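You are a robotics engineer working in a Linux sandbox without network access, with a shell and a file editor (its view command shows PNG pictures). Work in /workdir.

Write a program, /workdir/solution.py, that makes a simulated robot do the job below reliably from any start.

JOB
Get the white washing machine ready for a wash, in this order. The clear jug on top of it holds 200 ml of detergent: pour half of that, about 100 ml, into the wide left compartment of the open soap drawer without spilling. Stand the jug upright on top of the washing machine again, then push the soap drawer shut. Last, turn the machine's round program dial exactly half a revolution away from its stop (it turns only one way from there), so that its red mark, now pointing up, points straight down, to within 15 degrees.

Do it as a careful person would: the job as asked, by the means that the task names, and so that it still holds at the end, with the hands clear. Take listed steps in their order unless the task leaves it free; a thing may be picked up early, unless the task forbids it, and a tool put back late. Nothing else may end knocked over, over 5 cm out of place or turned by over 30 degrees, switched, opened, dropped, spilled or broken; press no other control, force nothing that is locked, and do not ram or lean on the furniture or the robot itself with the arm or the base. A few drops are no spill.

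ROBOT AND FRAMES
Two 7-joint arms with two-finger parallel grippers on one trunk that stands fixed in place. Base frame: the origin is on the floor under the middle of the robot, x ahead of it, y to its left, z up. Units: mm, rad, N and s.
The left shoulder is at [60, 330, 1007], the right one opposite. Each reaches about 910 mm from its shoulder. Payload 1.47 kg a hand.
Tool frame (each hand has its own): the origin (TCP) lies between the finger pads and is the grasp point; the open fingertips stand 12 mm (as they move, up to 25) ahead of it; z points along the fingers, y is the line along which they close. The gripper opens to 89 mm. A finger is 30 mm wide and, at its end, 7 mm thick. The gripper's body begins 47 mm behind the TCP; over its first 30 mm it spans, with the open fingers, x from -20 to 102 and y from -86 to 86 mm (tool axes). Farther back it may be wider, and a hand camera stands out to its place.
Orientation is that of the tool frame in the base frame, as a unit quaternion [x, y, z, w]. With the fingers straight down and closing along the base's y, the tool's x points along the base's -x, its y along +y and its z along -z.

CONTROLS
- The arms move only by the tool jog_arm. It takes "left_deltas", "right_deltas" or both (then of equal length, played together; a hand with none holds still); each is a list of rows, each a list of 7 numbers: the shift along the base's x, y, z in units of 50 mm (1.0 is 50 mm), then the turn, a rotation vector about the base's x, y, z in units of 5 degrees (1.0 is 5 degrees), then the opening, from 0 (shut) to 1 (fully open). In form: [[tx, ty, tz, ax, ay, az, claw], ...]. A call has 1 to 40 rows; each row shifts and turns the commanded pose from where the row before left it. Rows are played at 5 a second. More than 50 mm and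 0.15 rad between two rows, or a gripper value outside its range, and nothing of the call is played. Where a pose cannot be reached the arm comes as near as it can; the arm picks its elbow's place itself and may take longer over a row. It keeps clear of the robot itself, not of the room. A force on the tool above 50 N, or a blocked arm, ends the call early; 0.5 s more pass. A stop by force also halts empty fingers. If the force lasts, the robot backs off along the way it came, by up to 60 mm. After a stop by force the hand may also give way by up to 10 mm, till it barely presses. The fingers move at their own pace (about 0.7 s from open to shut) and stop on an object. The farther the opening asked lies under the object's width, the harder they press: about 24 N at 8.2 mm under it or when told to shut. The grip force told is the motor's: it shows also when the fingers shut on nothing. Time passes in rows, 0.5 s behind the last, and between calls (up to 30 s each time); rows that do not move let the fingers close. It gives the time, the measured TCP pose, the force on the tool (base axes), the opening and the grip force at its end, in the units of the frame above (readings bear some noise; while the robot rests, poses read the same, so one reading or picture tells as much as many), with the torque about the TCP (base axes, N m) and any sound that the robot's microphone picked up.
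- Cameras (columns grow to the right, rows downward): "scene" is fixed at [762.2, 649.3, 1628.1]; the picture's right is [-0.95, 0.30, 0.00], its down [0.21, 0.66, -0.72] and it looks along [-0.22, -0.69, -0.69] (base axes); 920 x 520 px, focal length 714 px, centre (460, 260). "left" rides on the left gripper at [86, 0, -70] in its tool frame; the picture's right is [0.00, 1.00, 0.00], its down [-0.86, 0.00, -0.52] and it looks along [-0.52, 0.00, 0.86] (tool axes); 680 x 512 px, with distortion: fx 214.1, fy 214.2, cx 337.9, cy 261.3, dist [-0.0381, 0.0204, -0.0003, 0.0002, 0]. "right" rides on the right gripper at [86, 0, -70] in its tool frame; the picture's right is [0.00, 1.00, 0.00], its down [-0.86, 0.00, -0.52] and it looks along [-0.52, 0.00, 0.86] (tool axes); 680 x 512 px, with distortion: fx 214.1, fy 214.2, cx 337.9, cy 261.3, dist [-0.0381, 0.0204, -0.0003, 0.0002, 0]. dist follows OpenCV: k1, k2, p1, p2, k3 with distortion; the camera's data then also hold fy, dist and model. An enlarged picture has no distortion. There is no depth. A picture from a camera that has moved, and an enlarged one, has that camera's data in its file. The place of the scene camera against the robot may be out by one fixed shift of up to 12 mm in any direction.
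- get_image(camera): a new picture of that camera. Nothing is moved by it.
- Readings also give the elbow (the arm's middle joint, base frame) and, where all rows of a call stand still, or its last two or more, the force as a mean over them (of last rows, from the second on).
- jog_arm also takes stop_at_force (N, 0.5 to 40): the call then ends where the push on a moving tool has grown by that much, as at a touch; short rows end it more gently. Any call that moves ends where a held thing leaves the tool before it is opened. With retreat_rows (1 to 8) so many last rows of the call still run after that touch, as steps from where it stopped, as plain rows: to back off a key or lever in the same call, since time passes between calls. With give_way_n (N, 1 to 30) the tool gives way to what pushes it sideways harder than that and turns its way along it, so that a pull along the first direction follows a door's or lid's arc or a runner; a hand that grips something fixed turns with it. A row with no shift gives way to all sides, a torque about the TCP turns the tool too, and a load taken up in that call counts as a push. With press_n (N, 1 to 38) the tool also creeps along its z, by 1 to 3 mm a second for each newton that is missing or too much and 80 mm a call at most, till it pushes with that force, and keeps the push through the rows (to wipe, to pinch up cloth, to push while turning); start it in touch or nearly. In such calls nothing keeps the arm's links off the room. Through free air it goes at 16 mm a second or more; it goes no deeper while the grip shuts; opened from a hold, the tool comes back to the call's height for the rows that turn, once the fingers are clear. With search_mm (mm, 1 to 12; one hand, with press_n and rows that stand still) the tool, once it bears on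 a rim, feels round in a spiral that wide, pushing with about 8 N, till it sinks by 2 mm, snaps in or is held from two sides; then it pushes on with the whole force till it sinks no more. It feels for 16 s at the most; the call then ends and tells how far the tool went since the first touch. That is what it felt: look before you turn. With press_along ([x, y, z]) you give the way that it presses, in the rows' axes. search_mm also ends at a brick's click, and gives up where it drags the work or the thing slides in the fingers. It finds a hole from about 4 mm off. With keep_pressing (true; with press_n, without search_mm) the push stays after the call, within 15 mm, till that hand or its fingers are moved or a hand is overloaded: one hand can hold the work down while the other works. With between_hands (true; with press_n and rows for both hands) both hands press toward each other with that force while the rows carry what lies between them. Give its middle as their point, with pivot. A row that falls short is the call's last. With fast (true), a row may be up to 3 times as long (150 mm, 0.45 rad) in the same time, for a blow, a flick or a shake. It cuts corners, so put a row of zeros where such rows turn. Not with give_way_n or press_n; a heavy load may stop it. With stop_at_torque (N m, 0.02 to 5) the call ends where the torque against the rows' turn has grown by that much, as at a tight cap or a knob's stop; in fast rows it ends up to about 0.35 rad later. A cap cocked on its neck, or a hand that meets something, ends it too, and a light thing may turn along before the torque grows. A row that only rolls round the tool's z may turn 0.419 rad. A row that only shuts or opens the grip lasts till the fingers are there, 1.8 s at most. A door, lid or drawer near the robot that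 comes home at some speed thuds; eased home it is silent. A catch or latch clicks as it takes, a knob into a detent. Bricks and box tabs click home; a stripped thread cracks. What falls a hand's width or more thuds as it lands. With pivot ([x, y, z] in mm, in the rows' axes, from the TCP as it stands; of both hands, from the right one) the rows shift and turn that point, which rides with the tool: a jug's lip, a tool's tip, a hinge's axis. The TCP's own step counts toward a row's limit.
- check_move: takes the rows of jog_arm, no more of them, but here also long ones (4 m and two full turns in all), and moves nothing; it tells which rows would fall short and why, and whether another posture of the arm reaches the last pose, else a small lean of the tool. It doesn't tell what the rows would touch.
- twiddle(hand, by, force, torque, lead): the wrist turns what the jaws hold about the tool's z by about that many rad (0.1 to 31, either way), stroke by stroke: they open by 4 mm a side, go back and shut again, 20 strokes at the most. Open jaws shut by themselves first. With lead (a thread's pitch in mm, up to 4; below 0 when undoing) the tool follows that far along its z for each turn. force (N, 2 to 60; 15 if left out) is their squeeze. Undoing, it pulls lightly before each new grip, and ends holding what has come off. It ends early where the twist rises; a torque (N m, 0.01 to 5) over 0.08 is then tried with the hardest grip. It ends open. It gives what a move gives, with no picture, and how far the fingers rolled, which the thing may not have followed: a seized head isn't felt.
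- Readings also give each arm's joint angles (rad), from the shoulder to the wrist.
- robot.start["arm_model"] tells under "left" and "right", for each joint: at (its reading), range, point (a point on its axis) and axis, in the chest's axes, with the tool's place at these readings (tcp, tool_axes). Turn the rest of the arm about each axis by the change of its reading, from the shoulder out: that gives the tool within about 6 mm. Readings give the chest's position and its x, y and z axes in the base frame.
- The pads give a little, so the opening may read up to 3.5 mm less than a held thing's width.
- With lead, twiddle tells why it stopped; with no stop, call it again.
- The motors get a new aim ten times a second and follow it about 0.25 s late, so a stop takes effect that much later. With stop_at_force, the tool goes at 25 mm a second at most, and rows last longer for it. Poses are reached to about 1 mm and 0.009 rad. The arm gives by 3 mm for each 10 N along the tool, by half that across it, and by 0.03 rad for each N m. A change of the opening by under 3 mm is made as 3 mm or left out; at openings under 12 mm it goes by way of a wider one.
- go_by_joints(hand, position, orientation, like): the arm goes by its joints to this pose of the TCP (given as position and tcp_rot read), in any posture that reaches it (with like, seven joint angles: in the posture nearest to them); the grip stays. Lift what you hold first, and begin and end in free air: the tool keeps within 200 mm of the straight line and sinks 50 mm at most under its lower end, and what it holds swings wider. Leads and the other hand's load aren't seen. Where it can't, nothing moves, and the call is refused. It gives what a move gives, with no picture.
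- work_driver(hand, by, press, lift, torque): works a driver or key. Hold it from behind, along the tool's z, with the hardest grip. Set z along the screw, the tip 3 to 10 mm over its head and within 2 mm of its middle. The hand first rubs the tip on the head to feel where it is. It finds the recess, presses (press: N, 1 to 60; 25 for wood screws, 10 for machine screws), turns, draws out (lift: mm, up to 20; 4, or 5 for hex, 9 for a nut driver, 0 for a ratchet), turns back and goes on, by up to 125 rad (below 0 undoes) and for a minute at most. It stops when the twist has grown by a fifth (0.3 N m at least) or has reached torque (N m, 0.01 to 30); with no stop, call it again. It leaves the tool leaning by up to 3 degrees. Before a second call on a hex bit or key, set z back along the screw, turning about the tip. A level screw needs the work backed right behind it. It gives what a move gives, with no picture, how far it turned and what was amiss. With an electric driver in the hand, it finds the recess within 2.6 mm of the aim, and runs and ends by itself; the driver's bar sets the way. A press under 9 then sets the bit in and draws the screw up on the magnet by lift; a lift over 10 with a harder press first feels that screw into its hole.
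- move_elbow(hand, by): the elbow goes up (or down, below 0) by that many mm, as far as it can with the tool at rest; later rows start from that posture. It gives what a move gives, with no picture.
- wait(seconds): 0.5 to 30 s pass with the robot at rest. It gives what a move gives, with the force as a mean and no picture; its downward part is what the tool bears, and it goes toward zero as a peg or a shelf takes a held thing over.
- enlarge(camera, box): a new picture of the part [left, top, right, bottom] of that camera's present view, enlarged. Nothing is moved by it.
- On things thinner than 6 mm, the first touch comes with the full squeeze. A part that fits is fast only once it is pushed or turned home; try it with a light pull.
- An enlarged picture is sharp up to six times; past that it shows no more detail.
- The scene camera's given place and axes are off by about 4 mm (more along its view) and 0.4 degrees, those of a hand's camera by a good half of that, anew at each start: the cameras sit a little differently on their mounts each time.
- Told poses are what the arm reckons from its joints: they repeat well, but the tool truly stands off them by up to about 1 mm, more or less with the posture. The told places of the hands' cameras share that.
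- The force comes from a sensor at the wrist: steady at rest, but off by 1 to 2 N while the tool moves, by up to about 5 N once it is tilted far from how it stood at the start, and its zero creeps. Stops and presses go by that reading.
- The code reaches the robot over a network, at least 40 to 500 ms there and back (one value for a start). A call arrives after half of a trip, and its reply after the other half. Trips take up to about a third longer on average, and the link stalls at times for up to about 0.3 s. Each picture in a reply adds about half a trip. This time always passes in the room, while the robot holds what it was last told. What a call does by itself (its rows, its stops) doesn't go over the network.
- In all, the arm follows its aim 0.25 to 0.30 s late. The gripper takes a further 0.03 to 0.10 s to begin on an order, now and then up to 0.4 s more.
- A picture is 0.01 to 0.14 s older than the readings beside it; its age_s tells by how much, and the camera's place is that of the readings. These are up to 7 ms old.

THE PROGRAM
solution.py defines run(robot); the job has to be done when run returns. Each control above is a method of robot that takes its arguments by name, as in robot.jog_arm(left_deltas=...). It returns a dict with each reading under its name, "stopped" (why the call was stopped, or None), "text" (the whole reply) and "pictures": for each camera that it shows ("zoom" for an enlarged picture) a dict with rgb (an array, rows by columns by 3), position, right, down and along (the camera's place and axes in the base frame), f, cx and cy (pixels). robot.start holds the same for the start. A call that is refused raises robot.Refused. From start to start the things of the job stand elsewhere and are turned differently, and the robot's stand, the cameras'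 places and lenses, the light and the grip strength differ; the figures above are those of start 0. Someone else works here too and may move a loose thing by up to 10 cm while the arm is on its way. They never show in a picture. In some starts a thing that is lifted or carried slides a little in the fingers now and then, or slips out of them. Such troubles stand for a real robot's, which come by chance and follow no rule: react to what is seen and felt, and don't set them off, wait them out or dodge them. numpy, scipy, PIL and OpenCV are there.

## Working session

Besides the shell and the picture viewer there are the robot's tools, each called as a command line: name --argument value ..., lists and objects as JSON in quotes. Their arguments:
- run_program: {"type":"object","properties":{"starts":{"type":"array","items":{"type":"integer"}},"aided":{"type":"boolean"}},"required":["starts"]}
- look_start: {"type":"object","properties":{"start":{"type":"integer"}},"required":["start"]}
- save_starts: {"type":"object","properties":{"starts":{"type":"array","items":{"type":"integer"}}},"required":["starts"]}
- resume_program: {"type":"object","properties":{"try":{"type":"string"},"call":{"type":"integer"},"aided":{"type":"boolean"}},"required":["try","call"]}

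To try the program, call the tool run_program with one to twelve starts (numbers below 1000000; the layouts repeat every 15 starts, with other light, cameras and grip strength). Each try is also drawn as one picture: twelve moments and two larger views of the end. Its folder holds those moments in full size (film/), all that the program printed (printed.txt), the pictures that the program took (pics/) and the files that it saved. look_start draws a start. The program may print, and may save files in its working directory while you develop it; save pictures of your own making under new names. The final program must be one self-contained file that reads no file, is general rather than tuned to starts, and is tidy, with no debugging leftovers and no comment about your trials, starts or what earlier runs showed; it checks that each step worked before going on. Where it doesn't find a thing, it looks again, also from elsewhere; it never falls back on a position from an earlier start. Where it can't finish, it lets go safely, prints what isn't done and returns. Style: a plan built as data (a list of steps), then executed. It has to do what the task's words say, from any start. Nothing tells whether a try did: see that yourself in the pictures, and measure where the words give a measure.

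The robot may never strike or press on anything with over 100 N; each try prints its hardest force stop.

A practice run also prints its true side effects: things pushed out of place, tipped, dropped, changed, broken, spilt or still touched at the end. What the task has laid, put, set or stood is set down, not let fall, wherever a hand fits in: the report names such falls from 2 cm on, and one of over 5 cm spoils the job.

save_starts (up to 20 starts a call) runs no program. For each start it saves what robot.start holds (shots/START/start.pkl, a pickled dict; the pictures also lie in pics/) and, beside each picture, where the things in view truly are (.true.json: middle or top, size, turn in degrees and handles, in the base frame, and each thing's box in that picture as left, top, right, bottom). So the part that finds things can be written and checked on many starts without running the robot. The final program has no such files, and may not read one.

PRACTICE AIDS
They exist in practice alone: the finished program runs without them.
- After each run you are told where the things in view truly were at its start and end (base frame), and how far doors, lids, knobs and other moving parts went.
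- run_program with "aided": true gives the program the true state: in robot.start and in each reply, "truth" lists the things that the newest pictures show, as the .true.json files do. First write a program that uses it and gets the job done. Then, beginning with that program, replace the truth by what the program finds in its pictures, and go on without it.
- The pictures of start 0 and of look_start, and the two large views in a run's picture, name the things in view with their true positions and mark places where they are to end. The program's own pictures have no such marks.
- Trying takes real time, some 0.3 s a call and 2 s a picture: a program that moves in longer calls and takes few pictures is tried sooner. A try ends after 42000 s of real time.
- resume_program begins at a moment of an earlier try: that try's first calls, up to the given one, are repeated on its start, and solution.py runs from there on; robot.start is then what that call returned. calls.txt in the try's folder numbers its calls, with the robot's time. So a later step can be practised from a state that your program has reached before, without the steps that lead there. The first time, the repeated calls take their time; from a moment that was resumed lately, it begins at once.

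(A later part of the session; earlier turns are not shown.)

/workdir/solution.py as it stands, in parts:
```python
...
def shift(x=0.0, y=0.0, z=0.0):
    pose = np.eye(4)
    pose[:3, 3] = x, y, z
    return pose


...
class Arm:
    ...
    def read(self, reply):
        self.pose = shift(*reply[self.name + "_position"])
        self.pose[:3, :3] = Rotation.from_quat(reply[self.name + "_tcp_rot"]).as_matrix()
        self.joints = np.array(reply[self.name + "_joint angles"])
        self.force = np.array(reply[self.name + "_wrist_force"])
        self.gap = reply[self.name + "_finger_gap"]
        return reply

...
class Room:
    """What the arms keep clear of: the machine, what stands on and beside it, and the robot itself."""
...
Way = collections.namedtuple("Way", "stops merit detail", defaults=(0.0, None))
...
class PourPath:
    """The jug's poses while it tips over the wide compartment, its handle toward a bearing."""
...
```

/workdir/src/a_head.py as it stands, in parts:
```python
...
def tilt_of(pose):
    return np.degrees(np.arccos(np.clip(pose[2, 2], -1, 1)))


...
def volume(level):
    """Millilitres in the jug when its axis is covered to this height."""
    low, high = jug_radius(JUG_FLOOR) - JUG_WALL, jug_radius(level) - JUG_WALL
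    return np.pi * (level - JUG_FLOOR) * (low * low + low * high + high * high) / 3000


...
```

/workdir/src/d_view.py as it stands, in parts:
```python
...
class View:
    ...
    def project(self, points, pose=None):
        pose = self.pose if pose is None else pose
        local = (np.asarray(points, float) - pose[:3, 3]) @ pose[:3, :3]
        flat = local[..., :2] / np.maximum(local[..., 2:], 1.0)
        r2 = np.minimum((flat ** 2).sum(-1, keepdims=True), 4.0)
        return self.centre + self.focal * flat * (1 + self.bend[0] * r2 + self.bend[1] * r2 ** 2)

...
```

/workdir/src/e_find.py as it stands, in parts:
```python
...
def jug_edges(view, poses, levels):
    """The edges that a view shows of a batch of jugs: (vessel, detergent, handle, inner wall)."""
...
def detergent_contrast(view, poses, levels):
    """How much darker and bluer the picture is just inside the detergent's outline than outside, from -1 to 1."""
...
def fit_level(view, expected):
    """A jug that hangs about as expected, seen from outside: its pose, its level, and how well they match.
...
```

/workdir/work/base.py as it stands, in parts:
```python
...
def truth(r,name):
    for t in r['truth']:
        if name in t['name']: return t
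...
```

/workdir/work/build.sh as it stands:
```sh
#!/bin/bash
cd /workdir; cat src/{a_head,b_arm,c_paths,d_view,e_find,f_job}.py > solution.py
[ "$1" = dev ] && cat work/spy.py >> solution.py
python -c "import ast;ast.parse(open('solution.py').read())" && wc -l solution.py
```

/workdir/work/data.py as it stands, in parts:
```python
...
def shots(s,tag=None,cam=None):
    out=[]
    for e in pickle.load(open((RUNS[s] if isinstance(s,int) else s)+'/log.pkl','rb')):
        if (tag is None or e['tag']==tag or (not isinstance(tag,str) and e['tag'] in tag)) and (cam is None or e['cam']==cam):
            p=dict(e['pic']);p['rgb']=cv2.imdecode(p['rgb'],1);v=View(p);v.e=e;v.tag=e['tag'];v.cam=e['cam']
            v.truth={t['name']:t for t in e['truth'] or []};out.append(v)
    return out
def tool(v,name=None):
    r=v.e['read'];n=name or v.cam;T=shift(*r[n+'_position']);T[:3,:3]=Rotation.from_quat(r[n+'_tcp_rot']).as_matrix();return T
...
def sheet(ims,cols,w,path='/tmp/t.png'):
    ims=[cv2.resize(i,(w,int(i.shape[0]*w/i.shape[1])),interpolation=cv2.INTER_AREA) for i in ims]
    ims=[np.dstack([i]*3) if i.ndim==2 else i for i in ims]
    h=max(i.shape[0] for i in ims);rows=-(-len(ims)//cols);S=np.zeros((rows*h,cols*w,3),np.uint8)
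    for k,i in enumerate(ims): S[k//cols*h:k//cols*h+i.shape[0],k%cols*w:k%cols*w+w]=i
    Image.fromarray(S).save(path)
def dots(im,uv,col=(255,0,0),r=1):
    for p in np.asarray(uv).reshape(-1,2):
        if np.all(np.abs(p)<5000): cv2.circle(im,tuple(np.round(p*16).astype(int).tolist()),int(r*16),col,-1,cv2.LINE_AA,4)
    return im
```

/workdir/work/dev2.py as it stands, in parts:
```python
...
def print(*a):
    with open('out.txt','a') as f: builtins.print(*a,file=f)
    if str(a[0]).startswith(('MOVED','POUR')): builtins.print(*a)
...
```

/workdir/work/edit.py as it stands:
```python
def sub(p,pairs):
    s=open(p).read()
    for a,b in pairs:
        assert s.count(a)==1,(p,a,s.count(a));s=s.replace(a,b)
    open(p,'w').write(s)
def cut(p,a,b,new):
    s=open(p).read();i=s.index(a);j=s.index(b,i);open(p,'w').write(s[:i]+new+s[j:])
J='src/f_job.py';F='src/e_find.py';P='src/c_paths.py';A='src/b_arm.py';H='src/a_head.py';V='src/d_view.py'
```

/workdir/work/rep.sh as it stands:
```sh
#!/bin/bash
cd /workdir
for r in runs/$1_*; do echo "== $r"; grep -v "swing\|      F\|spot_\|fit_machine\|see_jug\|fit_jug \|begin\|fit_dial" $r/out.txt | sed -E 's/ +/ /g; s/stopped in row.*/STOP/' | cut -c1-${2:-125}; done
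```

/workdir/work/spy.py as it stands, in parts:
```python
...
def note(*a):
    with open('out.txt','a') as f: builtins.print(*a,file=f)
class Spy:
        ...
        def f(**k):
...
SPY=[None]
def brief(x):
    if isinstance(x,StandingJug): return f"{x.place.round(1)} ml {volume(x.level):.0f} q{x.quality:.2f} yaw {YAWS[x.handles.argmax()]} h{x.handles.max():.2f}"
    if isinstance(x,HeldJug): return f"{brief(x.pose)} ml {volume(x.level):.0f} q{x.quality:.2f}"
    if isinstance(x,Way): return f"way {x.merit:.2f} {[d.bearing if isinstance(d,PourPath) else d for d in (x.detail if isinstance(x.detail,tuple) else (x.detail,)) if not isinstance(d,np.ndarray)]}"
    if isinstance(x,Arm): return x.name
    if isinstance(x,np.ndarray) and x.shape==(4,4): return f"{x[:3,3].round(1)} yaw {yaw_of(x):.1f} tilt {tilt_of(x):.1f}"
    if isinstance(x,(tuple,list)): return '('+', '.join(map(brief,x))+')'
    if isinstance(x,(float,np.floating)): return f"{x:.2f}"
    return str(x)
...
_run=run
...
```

run_program --starts '[18,28,15,22]' --aided true

```text
start 18: the program crashed; ended at 107 s after 50 calls; force stops 0; side effects: jug is still touched; picture: runs/021_start18/film.png
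truly, at the start (base frame, mm): water jug middle [708.0, -63.0, 925.0], turned 4.0 degrees; washing machine soap drawer middle [537.0, 85.0, 770.0], slid to 160.0 (shut 0.0, open 200.0); washing machine top top [895.0, -100.0, 850.0], turned -90.0 degrees; washing machine program dial middle [606.0, -95.0, 776.0], turned to 0.0 degrees (shut 0.0, open 315.0); washing machine power button middle [614.0, -250.0, 760.0], slid to -0.0 (shut 0.0, open 2.0)
truly, at the end (base frame, mm): water jug middle [539.0, 217.0, 1018.0], turned 90.0 degrees; washing machine soap drawer middle [537.0, 85.0, 770.0], slid to 160.0 (shut 0.0, open 200.0); washing machine top top [895.0, -100.0, 850.0], turned -90.0 degrees; washing machine program dial middle [606.0, -95.0, 776.0], turned to 0.0 degrees (shut 0.0, open 315.0); towel warmer button middle [782.0, 350.0, 868.0], slid to -0.0 (shut 0.0, open 3.0); lid middle [730.0, 630.0, 930.0], turned -90.0 degrees; pill bottle middle [730.0, 630.0, 888.0], turned -90.0 degrees; towel warmer lid middle [939.0, 440.0, 1021.0], turned to -0.0 degrees (shut 0.0, open 95.0)
truly, parts that move: washing machine soap drawer slides from 0 (shut) to 200 (open) mm: 160 at the start, 160 to 160 on the way, 160 at the end; washing machine program dial turns from 0 (shut) to 315 (open) degrees: 0 at the start, 0 to 0 on the way, 0 at the end; washing machine power button slides from 0 (shut) to 2 (open) mm: -0 at the start, -0 to -0 on the way, -0 at the end; small spray bottle trigger turns from 0 (shut) to 20 (open) degrees: -0 at the start, -0 to -0 on the way, -0 at the end; washing machine start button slides from 0 (shut) to 2 (open) mm: -0 at the start, -0 to -0 on the way, -0 at the end; towel warmer button slides from 0 (shut) to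 3 (open) mm: -0 at the start, -0 to -0 on the way, -0 at the end; towel warmer lid turns from 0 (shut) to 95 (open) degrees: -0 at the start, -0 to -0 on the way, -0 at the end
Traceback (most recent call last):
  File "solution.py", line 1386, in run
    try: _run(SPY[0])
         ~~~~^^^^^^^^
  File "solution.py", line 1321, in run
    step(job)
    ~~~~^^^^^
  File "solution.py", line 1164, in pour_dose
    full = self.measure()
  File "solution.py", line 1370, in g
    r=f(*a,**k);t=SPY[0].truth.get('water jug')
  File "solution.py", line 1139, in measure
    for fit in self.level_readings():
               ~~~~~~~~~~~~~~~~~~~^^
  File "solution.py", line 1127, in level_readings
    _, way = self.begin(ways, self.room.beside(jug), [watcher], tries=20)
             ~~~~~~~~~~^^^^^^^^^^^^^^^^^^^^^^^^^^^^^^^^^^^^^^^^^^^^^^^^^^
  File "solution.py", line 1371, in g
    note(f"{SPY[0].n:3d} t{SPY[0].last['time_s']:.0f}",name,brief(a[1:]) if args else '',brief(r),f"TRUE {t['centre']} {t['yaw']} tilt {t['tilt']}" if t and SPY[0].start.get('truth') and name in('see_jug','measure','fit_jug_in_hand') else '');return r
                                                                                         ~~~~~^^^
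  File "solution.py", line 1365, in brief
    if isinstance(x,(tuple,list)): return '('+', '.join(map(brief,x))+')'
                                              ~~~~~~~~~^^^^^^^^^^^^^^
  File "solution.py", line 1362, in brief
    if isinstance(x,Way): return f"way {x.merit:.2f} {x.detail[1].bearing if x.detail and isinstance(x.detail[1],PourPath) else x.detail if x.detail and np.isscalar(x.detail[0]) else ''}"
                                                                                                     ~~~~~~~~^^^
TypeError: 'int' object is not subscriptable

start 28: the program crashed; ended at 98 s after 50 calls; force stops 0; side effects: jug is still touched; picture: runs/021_start28/film.png
truly, at the start (base frame, mm): water jug middle [687.0, 57.0, 925.0], turned -23.0 degrees; washing machine soap drawer middle [487.0, 86.0, 770.0], slid to 160.0 (shut 0.0, open 200.0); washing machine top top [845.0, -100.0, 850.0], turned -90.0 degrees; washing machine program dial middle [556.0, -95.0, 776.0], turned to 0.0 degrees (shut 0.0, open 315.0); washing machine power button middle [564.0, -250.0, 760.0], slid to -0.0 (shut 0.0, open 2.0)
truly, at the end (base frame, mm): water jug middle [452.0, 49.0, 1018.0], turned -114.0 degrees; washing machine soap drawer middle [487.0, 86.0, 770.0], slid to 160.0 (shut 0.0, open 200.0); washing machine top top [845.0, -100.0, 850.0], turned -90.0 degrees; washing machine program dial middle [556.0, -95.0, 776.0], turned to 0.0 degrees (shut 0.0, open 315.0); washing machine power button middle [564.0, -250.0, 760.0], slid to -0.0 (shut 0.0, open 2.0); sponge middle [800.0, -150.0, 866.0]
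truly, parts that move: washing machine soap drawer slides from 0 (shut) to 200 (open) mm: 160 at the start, 160 to 160 on the way, 160 at the end; washing machine program dial turns from 0 (shut) to 315 (open) degrees: 0 at the start, 0 to 0 on the way, 0 at the end; washing machine power button slides from 0 (shut) to 2 (open) mm: -0 at the start, -0 to -0 on the way, -0 at the end; small spray bottle trigger turns from 0 (shut) to 20 (open) degrees: -0 at the start, -0 to -0 on the way, -0 at the end; towel warmer button slides from 0 (shut) to 3 (open) mm: -0 at the start, -0 to -0 on the way, -0 at the end; towel warmer lid turns from 0 (shut) to 95 (open) degrees: -0 at the start, -0 to -0 on the way, -0 at the end; washing machine start button slides from 0 (shut) to 2 (open) mm: -0 at the start, -0 to -0 on the way, -0 at the end
Traceback (most recent call last):
  File "solution.py", line 1386, in run
    try: _run(SPY[0])
         ~~~~^^^^^^^^
  File "solution.py", line 1321, in run
    step(job)
    ~~~~^^^^^
  File "solution.py", line 1164, in pour_dose
    full = self.measure()
  File "solution.py", line 1370, in g
    r=f(*a,**k);t=SPY[0].truth.get('water jug')
  File "solution.py", line 1139, in measure
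    for fit in self.level_readings():
               ~~~~~~~~~~~~~~~~~~~^^
  File "solution.py", line 1127, in level_readings
    _, way = self.begin(ways, self.room.beside(jug), [watcher], tries=20)
             ~~~~~~~~~~^^^^^^^^^^^^^^^^^^^^^^^^^^^^^^^^^^^^^^^^^^^^^^^^^^
  File "solution.py", line 1371, in g
    note(f"{SPY[0].n:3d} t{SPY[0].last['time_s']:.0f}",name,brief(a[1:]) if args else '',brief(r),f"TRUE {t['centre']} {t['yaw']} tilt {t['tilt']}" if t and SPY[0].start.get('truth') and name in('see_jug','measure','fit_jug_in_hand') else '');return r
                                                                                         ~~~~~^^^
  File "solution.py", line 1365, in brief
    if isinstance(x,(tuple,list)): return '('+', '.join(map(brief,x))+')'
                                              ~~~~~~~~~^^^^^^^^^^^^^^
  File "solution.py", line 1362, in brief
    if isinstance(x,Way): return f"way {x.merit:.2f} {x.detail[1].bearing if x.detail and isinstance(x.detail[1],PourPath) else x.detail if x.detail and np.isscalar(x.detail[0]) else ''}"
                                                                                                     ~~~~~~~~^^^
TypeError: 'int' object is not subscriptable

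start 15: the program crashed; ended at 54 s after 28 calls; force stops 0; side effects: jug is still touched; picture: runs/021_start15/film.png
truly, at the start (base frame, mm): water jug middle [816.0, 8.0, 925.0], turned -177.0 degrees; washing machine soap drawer middle [537.0, 35.0, 770.0], slid to 160.0 (shut 0.0, open 200.0); washing machine top top [895.0, -150.0, 850.0], turned -90.0 degrees; washing machine program dial middle [606.0, -145.0, 776.0], turned to 0.0 degrees (shut 0.0, open 315.0)
truly, at the end (base frame, mm): water jug middle [449.0, 84.0, 1018.0], turned 179.0 degrees; washing machine soap drawer middle [537.0, 35.0, 770.0], slid to 160.0 (shut 0.0, open 200.0); washing machine top top [895.0, -150.0, 850.0], turned -90.0 degrees; washing machine program dial middle [606.0, -145.0, 776.0], turned to 0.0 degrees (shut 0.0, open 315.0)
truly, parts that move: washing machine soap drawer slides from 0 (shut) to 200 (open) mm: 160 at the start, 160 to 160 on the way, 160 at the end; washing machine program dial turns from 0 (shut) to 315 (open) degrees: 0 at the start, 0 to 0 on the way, 0 at the end; small spray bottle trigger turns from 0 (shut) to 20 (open) degrees: -0 at the start, -0 to -0 on the way, -0 at the end; washing machine power button slides from 0 (shut) to 2 (open) mm: -0 at the start, -0 to -0 on the way, -0 at the end; towel warmer button slides from 0 (shut) to 3 (open) mm: -0 at the start, -0 to -0 on the way, -0 at the end; washing machine start button slides from 0 (shut) to 2 (open) mm: -0 at the start, -0 to -0 on the way, -0 at the end; towel warmer lid turns from 0 (shut) to 95 (open) degrees: -0 at the start, -0 to -0 on the way, -0 at the end
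Traceback (most recent call last):
  File "solution.py", line 1386, in run
    try: _run(SPY[0])
         ~~~~^^^^^^^^
  File "solution.py", line 1321, in run
    step(job)
    ~~~~^^^^^
  File "solution.py", line 1164, in pour_dose
    full = self.measure()
  File "solution.py", line 1370, in g
    r=f(*a,**k);t=SPY[0].truth.get('water jug')
  File "solution.py", line 1139, in measure
    for fit in self.level_readings():
               ~~~~~~~~~~~~~~~~~~~^^
  File "solution.py", line 1127, in level_readings
    _, way = self.begin(ways, self.room.beside(jug), [watcher], tries=20)
             ~~~~~~~~~~^^^^^^^^^^^^^^^^^^^^^^^^^^^^^^^^^^^^^^^^^^^^^^^^^^
  File "solution.py", line 1371, in g
    note(f"{SPY[0].n:3d} t{SPY[0].last['time_s']:.0f}",name,brief(a[1:]) if args else '',brief(r),f"TRUE {t['centre']} {t['yaw']} tilt {t['tilt']}" if t and SPY[0].start.get('truth') and name in('see_jug','measure','fit_jug_in_hand') else '');return r
                                                                                         ~~~~~^^^
  File "solution.py", line 1365, in brief
    if isinstance(x,(tuple,list)): return '('+', '.join(map(brief,x))+')'
                                              ~~~~~~~~~^^^^^^^^^^^^^^
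  File "solution.py", line 1362, in brief
    if isinstance(x,Way): return f"way {x.merit:.2f} {x.detail[1].bearing if x.detail and isinstance(x.detail[1],PourPath) else x.detail if x.detail and np.isscalar(x.detail[0]) else ''}"
                                                                                                     ~~~~~~~~^^^
TypeError: 'int' object is not subscriptable

start 22: the program crashed; ended at 57 s after 28 calls; force stops 0; side effects: jug is still touched; picture: runs/021_start22/film.png
truly, at the start (base frame, mm): water jug middle [637.0, 29.0, 925.0], turned 139.0 degrees; washing machine soap drawer middle [487.0, 85.0, 770.0], slid to 160.0 (shut 0.0, open 200.0); washing machine top top [845.0, -100.0, 850.0], turned -90.0 degrees; washing machine program dial middle [556.0, -95.0, 776.0], turned to 0.0 degrees (shut 0.0, open 315.0); towel warmer button middle [732.0, 350.0, 868.0], slid to -0.0 (shut 0.0, open 3.0)
truly, at the end (base frame, mm): water jug middle [400.0, 120.0, 1017.0], turned 172.0 degrees; washing machine soap drawer middle [487.0, 85.0, 770.0], slid to 160.0 (shut 0.0, open 200.0); washing machine top top [845.0, -100.0, 850.0], turned -90.0 degrees; washing machine program dial middle [556.0, -95.0, 776.0], turned to 0.0 degrees (shut 0.0, open 315.0)
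truly, parts that move: washing machine soap drawer slides from 0 (shut) to 200 (open) mm: 160 at the start, 160 to 160 on the way, 160 at the end; washing machine program dial turns from 0 (shut) to 315 (open) degrees: 0 at the start, 0 to 0 on the way, 0 at the end; towel warmer button slides from 0 (shut) to 3 (open) mm: -0 at the start, -0 to -0 on the way, -0 at the end; small spray bottle trigger turns from 0 (shut) to 20 (open) degrees: -0 at the start, -0 to -0 on the way, -0 at the end; washing machine power button slides from 0 (shut) to 2 (open) mm: -0 at the start, -0 to -0 on the way, -0 at the end; washing machine start button slides from 0 (shut) to 2 (open) mm: -0 at the start, -0 to -0 on the way, -0 at the end
Traceback (most recent call last):
  File "solution.py", line 1386, in run
    try: _run(SPY[0])
         ~~~~^^^^^^^^
  File "solution.py", line 1321, in run
    step(job)
    ~~~~^^^^^
  File "solution.py", line 1164, in pour_dose
    full = self.measure()
  File "solution.py", line 1370, in g
    r=f(*a,**k);t=SPY[0].truth.get('water jug')
  File "solution.py", line 1139, in measure
    for fit in self.level_readings():
               ~~~~~~~~~~~~~~~~~~~^^
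  File "solution.py", line 1127, in level_readings
    _, way = self.begin(ways, self.room.beside(jug), [watcher], tries=20)
             ~~~~~~~~~~^^^^^^^^^^^^^^^^^^^^^^^^^^^^^^^^^^^^^^^^^^^^^^^^^^
  File "solution.py", line 1371, in g
    note(f"{SPY[0].n:3d} t{SPY[0].last['time_s']:.0f}",name,brief(a[1:]) if args else '',brief(r),f"TRUE {t['centre']} {t['yaw']} tilt {t['tilt']}" if t and SPY[0].start.get('truth') and name in('see_jug','measure','fit_jug_in_hand') else '');return r
                                                                                         ~~~~~^^^
  File "solution.py", line 1365, in brief
    if isinstance(x,(tuple,list)): return '('+', '.join(map(brief,x))+')'
                                              ~~~~~~~~~^^^^^^^^^^^^^^
  File "solution.py", line 1362, in brief
    if isinstance(x,Way): return f"way {x.merit:.2f} {x.detail[1].bearing if x.detail and isinstance(x.detail[1],PourPath) else x.detail if x.detail and np.isscalar(x.detail[0]) else ''}"
                                                                                                     ~~~~~~~~^^^
TypeError: 'int' object is not subscriptable
```

```bash
cd /workdir; work/rep.sh 021
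```

```text
== runs/021_start15
 25 t42 take_hold True 
 27 t48 fit_level [468.7 83.4 951.2] yaw 0.0 tilt 2.2 ml 202 q0.58 
END t 53.7 calls 28
== runs/021_start18
 21 t36 take_hold True 
 >> 24 jog_arm ['set_down'] STOP
 set down at [-0.12 -0.21 4.14] grip [-36.2 -31.5 147. ] yaw -49.0 tilt 155.0
 27 t52 turn_jug True 
 47 t96 take_hold True 
 49 t102 fit_level [520.7 185.6 933.6] yaw -0.0 tilt 2.5 ml 228 q0.48 
END t 107.0 calls 50
== runs/021_start22
 25 t46 take_hold True 
 27 t51 fit_level [418.2 104.6 941.9] yaw -0.2 tilt 8.1 ml 173 q0.53 
END t 56.8 calls 28
== runs/021_start28
 21 t35 take_hold True 
 >> 24 jog_arm ['set_down'] STOP
 set down at [0.44 1.83 2.01] grip [-44.5 18. 147. ] yaw 68.0 tilt 170.0
 27 t48 turn_jug True 
 47 t89 take_hold True 
 49 t93 fit_level [464.2 66. 939. ] yaw -0.0 tilt 4.7 ml 213 q0.49 
END t 98.1 calls 50
```

```bash
cd /workdir; python - <<'E'
exec(open('work/edit.py').read())
cut('work/spy.py',"    if isinstance(x,Way)","    if isinstance(x,Arm)",'''    if isinstance(x,Way): return f"way {x.merit:.2f} {[d.bearing if isinstance(d,PourPath) else d for d in (x.detail if isinstance(x.detail,tuple) else (x.detail,)) if not isinstance(d,np.ndarray)]}"
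''')
sub('work/spy.py',[("    try: _run(SPY[0])\n","    try: _run(SPY[0])\n    except Exception as e:\n        import traceback;note(traceback.format_exc());raise RuntimeError(repr(e)) from None\n")])
E
work/build.sh dev; python - <<'E'
exec(open('/workdir/solution.py').read())
for w in (Way([],0.1,60),Way([]),Way([],0,(np.eye(4),np.eye(4))),Way([],0,(0,-90)),Way([],0,(np.eye(4),PourPath(Room(shift(600,-100),160),90)))): print(brief((None,w)))
E
```

```text
1389 solution.py
(None, way 0.10 [60])
(None, way 0.00 [None])
(None, way 0.00 [])
(None, way 0.00 [0, -90])
(None, way 0.00 [90])
```

run_program --starts '[18,28,15,22]' --aided true

```text
start 18: the program ran to its end; ended at 327 s after 130 calls; force stops 0; side effects: none; picture: runs/022_start18/film.png
truly, at the start (base frame, mm): water jug middle [708.0, -63.0, 925.0], turned 4.0 degrees; washing machine soap drawer middle [537.0, 85.0, 770.0], slid to 160.0 (shut 0.0, open 200.0); washing machine top top [895.0, -100.0, 850.0], turned -90.0 degrees; washing machine program dial middle [606.0, -95.0, 776.0], turned to 0.0 degrees (shut 0.0, open 315.0); washing machine power button middle [614.0, -250.0, 760.0], slid to -0.0 (shut 0.0, open 2.0)
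truly, at the end (base frame, mm): water jug middle [703.0, -40.0, 925.0], turned 94.0 degrees; washing machine soap drawer middle [697.0, 85.0, 770.0], slid to -0.0 (shut 0.0, open 200.0); washing machine top top [895.0, -100.0, 850.0], turned -90.0 degrees; washing machine program dial middle [606.0, -95.0, 776.0], turned to 179.5 degrees (shut 0.0, open 315.0)
truly, parts that move: washing machine soap drawer slides from 0 (shut) to 200 (open) mm: 160 at the start, -0 to 160 on the way, -0 at the end; washing machine program dial turns from 0 (shut) to 315 (open) degrees: 0 at the start, 0 to 179.5 on the way, 179.5 at the end; washing machine power button slides from 0 (shut) to 2 (open) mm: -0 at the start, -0 to -0 on the way, -0 at the end; small spray bottle trigger turns from 0 (shut) to 20 (open) degrees: -0 at the start, -0 to -0 on the way, -0 at the end; washing machine start button slides from 0 (shut) to 2 (open) mm: -0 at the start, -0 to -0 on the way, -0 at the end; towel warmer button slides from 0 (shut) to 3 (open) mm: -0 at the start, -0 to -0 on the way, -0 at the end; towel warmer lid turns from 0 (shut) to 95 (open) degrees: -0 at the start, -0 to -0 on the way, -0 at the end; washing machine door turns from 0 (shut) to 130 (open) degrees: 0 at the start, 0 to 0 on the way, 0 at the end
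About 98 ml of 203 ml were poured.
The washing machine is ready.

start 28: the program ran to its end; ended at 310 s after 132 calls; force stops 0; side effects: none; picture: runs/022_start28/film.png
truly, at the start (base frame, mm): water jug middle [687.0, 57.0, 925.0], turned -23.0 degrees; washing machine soap drawer middle [487.0, 86.0, 770.0], slid to 160.0 (shut 0.0, open 200.0); washing machine top top [845.0, -100.0, 850.0], turned -90.0 degrees; washing machine program dial middle [556.0, -95.0, 776.0], turned to 0.0 degrees (shut 0.0, open 315.0); washing machine power button middle [564.0, -250.0, 760.0], slid to -0.0 (shut 0.0, open 2.0)
truly, at the end (base frame, mm): water jug middle [663.0, 44.0, 925.0], turned -89.0 degrees; washing machine soap drawer middle [647.0, 86.0, 770.0], slid to -0.0 (shut 0.0, open 200.0); washing machine top top [845.0, -100.0, 850.0], turned -90.0 degrees; washing machine program dial middle [556.0, -95.0, 776.0], turned to 179.6 degrees (shut 0.0, open 315.0)
truly, parts that move: washing machine soap drawer slides from 0 (shut) to 200 (open) mm: 160 at the start, -0 to 160 on the way, -0 at the end; washing machine program dial turns from 0 (shut) to 315 (open) degrees: 0 at the start, 0 to 179.6 on the way, 179.6 at the end; washing machine power button slides from 0 (shut) to 2 (open) mm: -0 at the start, -0 to -0 on the way, -0 at the end; small spray bottle trigger turns from 0 (shut) to 20 (open) degrees: -0 at the start, -0 to -0 on the way, -0 at the end; towel warmer button slides from 0 (shut) to 3 (open) mm: -0 at the start, -0 to -0 on the way, -0 at the end; towel warmer lid turns from 0 (shut) to 95 (open) degrees: -0 at the start, -0 to -0 on the way, -0 at the end; washing machine start button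 slides from 0 (shut) to 2 (open) mm: -0 at the start, -0 to -0 on the way, -0 at the end; washing machine door turns from 0 (shut) to 130 (open) degrees: 0 at the start, 0 to 0 on the way, 0 at the end
About 104 ml of 204 ml were poured.
The washing machine is ready.

start 15: the program ran to its end; ended at 297 s after 115 calls; force stops 0; side effects: none; picture: runs/022_start15/film.png
truly, at the start (base frame, mm): water jug middle [816.0, 8.0, 925.0], turned -177.0 degrees; washing machine soap drawer middle [537.0, 35.0, 770.0], slid to 160.0 (shut 0.0, open 200.0); washing machine top top [895.0, -150.0, 850.0], turned -90.0 degrees; washing machine program dial middle [606.0, -145.0, 776.0], turned to 0.0 degrees (shut 0.0, open 315.0)
truly, at the end (base frame, mm): water jug middle [817.0, 5.0, 925.0], turned -177.0 degrees; washing machine soap drawer middle [697.0, 35.0, 770.0], slid to 0.0 (shut 0.0, open 200.0); washing machine top top [895.0, -150.0, 850.0], turned -90.0 degrees; washing machine program dial middle [606.0, -145.0, 776.0], turned to 179.6 degrees (shut 0.0, open 315.0)
truly, parts that move: washing machine soap drawer slides from 0 (shut) to 200 (open) mm: 160 at the start, -0 to 160 on the way, 0 at the end; washing machine program dial turns from 0 (shut) to 315 (open) degrees: 0 at the start, 0 to 179.6 on the way, 179.6 at the end; small spray bottle trigger turns from 0 (shut) to 20 (open) degrees: -0 at the start, -0 to -0 on the way, -0 at the end; washing machine power button slides from 0 (shut) to 2 (open) mm: -0 at the start, -0 to -0 on the way, -0 at the end; towel warmer button slides from 0 (shut) to 3 (open) mm: -0 at the start, -0 to -0 on the way, -0 at the end; washing machine start button slides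 from 0 (shut) to 2 (open) mm: -0 at the start, -0 to -0 on the way, -0 at the end; towel warmer lid turns from 0 (shut) to 95 (open) degrees: -0 at the start, -0 to -0 on the way, -0 at the end; washing machine door turns from 0 (shut) to 130 (open) degrees: 0 at the start, 0 to 0 on the way, 0 at the end
About 102 ml of 203 ml were poured.
The washing machine is ready.

start 22: the program ran to its end; ended at 276 s after 102 calls; force stops 0; side effects: none; picture: runs/022_start22/film.png
truly, at the start (base frame, mm): water jug middle [637.0, 29.0, 925.0], turned 139.0 degrees; washing machine soap drawer middle [487.0, 85.0, 770.0], slid to 160.0 (shut 0.0, open 200.0); washing machine top top [845.0, -100.0, 850.0], turned -90.0 degrees; washing machine program dial middle [556.0, -95.0, 776.0], turned to 0.0 degrees (shut 0.0, open 315.0); towel warmer button middle [732.0, 350.0, 868.0], slid to -0.0 (shut 0.0, open 3.0)
truly, at the end (base frame, mm): water jug middle [637.0, 30.0, 925.0], turned 136.0 degrees; washing machine soap drawer middle [647.0, 85.0, 770.0], slid to -0.0 (shut 0.0, open 200.0); washing machine top top [845.0, -100.0, 850.0], turned -90.0 degrees; washing machine program dial middle [556.0, -95.0, 776.0], turned to 179.4 degrees (shut 0.0, open 315.0)
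truly, parts that move: washing machine soap drawer slides from 0 (shut) to 200 (open) mm: 160 at the start, -0 to 160 on the way, -0 at the end; washing machine program dial turns from 0 (shut) to 315 (open) degrees: 0 at the start, 0 to 179.4 on the way, 179.4 at the end; towel warmer button slides from 0 (shut) to 3 (open) mm: -0 at the start, -0 to -0 on the way, -0 at the end; small spray bottle trigger turns from 0 (shut) to 20 (open) degrees: -0 at the start, -0 to -0 on the way, -0 at the end; washing machine power button slides from 0 (shut) to 2 (open) mm: -0 at the start, -0 to -0 on the way, -0 at the end; washing machine start button slides from 0 (shut) to 2 (open) mm: -0 at the start, -0 to -0 on the way, -0 at the end; washing machine door turns from 0 (shut) to 130 (open) degrees: 0 at the start, 0 to 0 on the way, 0 at the end
About 99 ml of 200 ml were poured.
The washing machine is ready.
```

```bash
cd /workdir; work/rep.sh 022 110
```

```text
== runs/022_start15
 25 t43 take_hold True 
 27 t50 fit_level [466.6 57.9 959.4] yaw -0.3 tilt 9.5 ml 158 q0.54 
 31 t62 fit_level [472.4 64.4 942.8] yaw -0.1 tilt 6.0 ml 203 q0.64 
 35 t74 fit_level [473.6 61.8 943.2] yaw -0.1 tilt 6.1 ml 203 q0.57 
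 35 t74 measure 202.62 TRUE [448.0, 69.0, 1017.0] 170.0 tilt 5
 36 t74 fit_jug_in_hand ([469.6 58.6 940.1] yaw 170.6 tilt 5.5, 0.39) TRUE [448.0, 69.0, 1017.0] 170.0 tilt 5
 36 t74 follow_slide True 
 45 t113 drain (79.15) None 
 46 t113 fit_level [471.6 82.7 954.1] yaw -0.0 tilt 1.7 ml 123 q0.58 
 50 t124 fit_level [478.9 85.5 943.2] yaw -0.0 tilt 1.1 ml 129 q0.59 
 50 t124 measure 128.51 TRUE [449.0, 82.0, 1018.0] 179.0 tilt 1
 51 t124 fit_jug_in_hand ([473.5 82.8 940.3] yaw 180.0 tilt 0.8, 0.35) TRUE [449.0, 82.0, 1017.0] 179.0 tilt 1
 51 t124 follow_slide False 
 59 t164 drain (81.06) None 
 60 t164 fit_level [470.5 78.7 950.7] yaw -0.0 tilt 3.3 ml 102 q0.55 
 64 t176 fit_level [478.1 83.2 944.4] yaw -0.0 tilt 3.9 ml 100 q0.59 
 64 t176 measure 100.27 TRUE [448.0, 83.0, 1018.0] -178.0 tilt 3
 65 t176 fit_jug_in_hand ([474.6 81.8 940.7] yaw -177.9 tilt 2.6, 0.35) TRUE [448.0, 83.0, 1018.0] -178.0 tilt
 65 t176 follow_slide False 
 67 t185 fit_jug_in_hand ([843.2 4.9 870.6] yaw -171.4 tilt 6.4, 0.40) TRUE [816.0, 9.0, 947.0] -171.0 tilt 7
 67 t185 follow_slide True 
 >> 69 jog_arm ['set_down'] STOP
 set down at [ 0.6 -0.51 4.16] grip [90.7 3.9 95.9] yaw -97.9 tilt 102.3
 80 t215 detergent_in_drawer 0.92 
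 >> 83 jog_arm ['shut_drawer'] heard: click
 >> 83 jog_arm ['shut_drawer'] STOP
 86 t232 seen_slide -2.00 
 91 t246 mark_angle -0.10 
 >> 97 jog_arm ['twist_dial'] heard: click
 >> 99 jog_arm ['twist_dial'] heard: click
102 t268 mark_angle 88.09 
 >> 107 jog_arm ['twist_dial'] heard: click
 >> 109 jog_arm ['twist_dial'] heard: click
112 t286 mark_angle 180.00 
END t 296.4 calls 115
== runs/022_start18
 21 t35 take_hold True 
 >> 24 jog_arm ['set_down'] STOP
 set down at [-0.84 0.77 3.64] grip [-36.8 -30.9 147. ] yaw -50.0 tilt 155.0
 27 t52 turn_jug True 
 47 t96 take_hold True 
 49 t101 fit_level [514.7 178.2 922.5] yaw -0.0 tilt 3.1 ml 252 q0.44 
 53 t115 fit_level [537.6 195.6 943.1] yaw -0.0 tilt 1.9 ml 174 q0.36 
 57 t128 fit_level [538.4 196.3 942.6] yaw 0.0 tilt 2.0 ml 172 q0.38 
 61 t145 fit_level [535.6 194.7 944.2] yaw -0.0 tilt 1.6 ml 203 q0.52 
 61 t145 measure 202.58 TRUE [538.0, 218.0, 1019.0] 89.0 tilt 1
 62 t145 fit_jug_in_hand ([539.2 194. 943.9] yaw 88.9 tilt 0.7, 0.44) TRUE [538.0, 218.0, 1019.0] 89.0 tilt 1
 62 t145 follow_slide False 
 70 t183 drain (79.15) None 
 71 t183 fit_level [518.1 185.7 952.7] yaw -0.3 tilt 8.9 ml 9 q0.42 
 75 t200 fit_level [534.7 197.6 938.2] yaw 0.1 tilt 5.6 ml 102 q0.50 
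 79 t212 fit_level [533.4 195. 938.4] yaw 0.1 tilt 5.4 ml 104 q0.53 
 79 t212 measure 104.14 TRUE [540.0, 218.0, 1014.0] 91.0 tilt 5
 80 t212 fit_jug_in_hand ([536. 196.1 939.3] yaw 91.8 tilt 4.2, 0.43) TRUE [540.0, 218.0, 1014.0] 91.0 tilt 5
 80 t212 follow_slide True 
 82 t222 fit_jug_in_hand ([704.4 -65.3 869.6] yaw 97.4 tilt 2.1, 0.47) TRUE [703.0, -41.0, 944.0] 97.0 tilt 3
 82 t222 follow_slide False 
 >> 84 jog_arm ['set_down'] STOP
 set down at [-0.11 0.03 7.39] grip [91. 3.7 96.4] yaw -101.6 tilt 110.1
 95 t248 detergent_in_drawer 0.96 
 >> 98 jog_arm ['shut_drawer'] heard: click
 >> 98 jog_arm ['shut_drawer'] STOP
101 t265 seen_slide -3.00 
106 t279 mark_angle -0.06 
 >> 112 jog_arm ['twist_dial'] heard: click
 >> 114 jog_arm ['twist_dial'] heard: click
117 t299 mark_angle 87.63 
 >> 122 jog_arm ['twist_dial'] heard: click
 >> 124 jog_arm ['twist_dial'] heard: click
127 t317 mark_angle 179.43 
END t 327.0 calls 130
== runs/022_start22
 25 t47 take_hold True 
 27 t53 fit_level [423.4 129.1 937.6] yaw -0.0 tilt 0.4 ml 222 q0.59 
 31 t67 fit_level [419.3 135.4 940.1] yaw 0.0 tilt 2.4 ml 201 q0.46 
 35 t81 fit_level [424.5 127.5 942. ] yaw 0.0 tilt 1.0 ml 200 q0.50 
 35 t81 measure 199.81 TRUE [401.0, 130.0, 1018.0] 179.0 tilt 1
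 36 t81 fit_jug_in_hand ([424.8 133.3 940.7] yaw 179.2 tilt 0.5, 0.38) TRUE [401.0, 130.0, 1018.0] 179.0 tilt 
 36 t81 follow_slide False 
 44 t122 drain (79.37) None 
 45 t122 fit_level [427.1 135.4 950.5] yaw -0.0 tilt 2.3 ml 102 q0.64 
 51 t145 fit_level [422.6 128. 942.6] yaw -0.0 tilt 1.8 ml 101 q0.47 
 51 t145 measure 101.10 TRUE [400.0, 132.0, 1017.0] 180.0 tilt 3
 52 t145 fit_jug_in_hand ([424.1 132.9 939.4] yaw 179.9 tilt 1.9, 0.36) TRUE [400.0, 132.0, 1017.0] 180.0 tilt
 52 t145 follow_slide False 
 54 t154 fit_jug_in_hand ([655.7 15.4 869.1] yaw 139.7 tilt 1.9, 0.41) TRUE [637.0, 30.0, 947.0] 140.0 tilt 3
 54 t154 follow_slide False 
 >> 56 jog_arm ['set_down'] STOP
 set down at [-0.92 -0.33 4.78] grip [90.8 3.6 96.6] yaw -100.0 tilt 114.0
 67 t186 detergent_in_drawer 0.86 
 >> 70 jog_arm ['shut_drawer'] heard: click
 >> 70 jog_arm ['shut_drawer'] STOP
 73 t205 seen_slide 0.00 
 78 t221 mark_angle -0.50 
 >> 84 jog_arm ['twist_dial'] heard: click
 >> 86 jog_arm ['twist_dial'] heard: click
 89 t245 mark_angle 87.81 
 >> 94 jog_arm ['twist_dial'] heard: click
 >> 96 jog_arm ['twist_dial'] heard: click
 99 t266 mark_angle 179.65 
END t 275.3 calls 102
== runs/022_start28
 21 t34 take_hold True 
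 >> 24 jog_arm ['set_down'] STOP
 set down at [-0.02 0.39 -0.51] grip [-44.5 18. 147. ] yaw 68.0 tilt 170.0
 27 t47 turn_jug True 
 47 t87 take_hold True 
 49 t91 fit_level [463.2 68.8 944.6] yaw -0.0 tilt 6.4 ml 209 q0.50 
 53 t102 fit_level [464.5 70.3 941. ] yaw -0.0 tilt 2.2 ml 204 q0.70 
 53 t102 measure 204.35 TRUE [452.0, 48.0, 1019.0] -114.0 tilt 2
 54 t102 fit_jug_in_hand ([460.6 67.9 945.4] yaw -114.2 tilt 0.7, 0.38) TRUE [452.0, 48.0, 1019.0] -114.0 tilt
 54 t102 follow_slide False 
 62 t139 drain (79.01) None 
 63 t139 fit_level [463.7 73.2 944.2] yaw -0.0 tilt 1.5 ml 116 q0.58 
 67 t149 fit_level [464.3 72.8 941. ] yaw -0.0 tilt 1.5 ml 114 q0.72 
 67 t149 measure 113.70 TRUE [451.0, 49.0, 1019.0] -114.0 tilt 1
 68 t149 fit_jug_in_hand ([460.1 68.7 945.1] yaw -114.0 tilt 0.5, 0.41) TRUE [451.0, 49.0, 1019.0] -114.0 tilt
 68 t149 follow_slide False 
 76 t187 drain (79.60) None 
 77 t187 fit_level [464.6 76.2 950.2] yaw -0.0 tilt 4.4 ml 94 q0.55 
 81 t198 fit_level [464.6 73.4 942.6] yaw -0.0 tilt 1.3 ml 101 q0.68 
 81 t198 measure 100.58 TRUE [452.0, 49.0, 1020.0] -114.0 tilt 1
 82 t198 fit_jug_in_hand ([461.8 70.4 945.9] yaw -113.2 tilt 1.0, 0.39) TRUE [452.0, 49.0, 1020.0] -114.0 tilt
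 82 t198 follow_slide False 
 84 t206 fit_jug_in_hand ([662.1 66.1 875. ] yaw -90.3 tilt 0.8, 0.40) TRUE [663.0, 44.0, 949.0] -89.0 tilt 1
 84 t206 follow_slide False 
 >> 86 jog_arm ['set_down'] STOP
 set down at [-0.19 0.02 0.25] grip [90.8 -3.6 96.6] yaw 100.0 tilt 114.0
 97 t234 detergent_in_drawer 0.96 
 >> 100 jog_arm ['shut_drawer'] heard: click
 >> 100 jog_arm ['shut_drawer'] STOP
103 t250 seen_slide -1.00 
108 t263 mark_angle 4.93 
 >> 114 jog_arm ['twist_dial'] heard: click
 >> 116 jog_arm ['twist_dial'] heard: click
119 t284 mark_angle 87.28 
 >> 124 jog_arm ['twist_dial'] heard: click
 >> 126 jog_arm ['twist_dial'] heard: click
129 t301 mark_angle 179.45 
END t 310.2 calls 132
```

```bash
cd /workdir; cat > work/t_held.py <<'E'
exec(open('/workdir/work/data.py').read())
ims=[];sel=eval(sys.argv[2])
for r in sys.argv[3:]:
    V=shots('/workdir/runs/'+r,('look','look_at_level','level_readings'));out=[]
    V=[v for v in V if (v.cam=='scene')==(sys.argv[1]=='s') and v.cam!=v.e['extra']['holder']]
    for v in V:
        t0=time.time()
        e=v.e['extra'];J=tool(v,e['holder'])@np.linalg.inv(e['grip']);f=fit_level(v,J)
        c=detergent_contrast(v,f.pose[None],np.array([f.level]))[0]
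        out.append(f"{volume(f.level):.0f} q{f.quality:.2f} c{c:.2f} {tilt_of(f.pose):.1f}/{v.truth.get('water jug',{}).get('tilt')}")
        im=v.rgb.copy()
        for ed,c in zip(jug_edges(v,f.pose[None],np.array([f.level])),((255,0,0),(0,255,0))): dots(im,v.project(ed.mean(-2)),c,1.2)
        ims.append(im)
    print(r,' | '.join(out),f'{time.time()-t0:.1f}s')
if sel: sheet([ims[i] for i in sel],3,600)
E
python work/t_held.py s "(0,1,2)" 022_start18 022_start15; cp /tmp/t.png /tmp/s.png; python work/t_held.py w "(0,1,2)" 022_start18; python -c "
from PIL import Image;import numpy as np
Image.fromarray(np.vstack([np.array(Image.open(f)) for f in ('/tmp/s.png','/tmp/t.png')])).save('/tmp/t.png')"
```

```text
022_start18 252 q0.44 c0.51 3.1/1 | 9 q0.42 c0.31 8.9/5 1.6s
022_start15 158 q0.54 c0.56 9.5/5 | 123 q0.58 c0.72 1.7/1 | 102 q0.55 c0.75 3.3/3 1.5s
022_start18 174 q0.36 c0.82 1.9/1 | 169 q0.37 c0.79 2.8/1 | 203 q0.53 c0.41 1.4/1 | 102 q0.50 c0.47 5.6/5 | 101 q0.50 c0.59 5.7/5 1.5s
```

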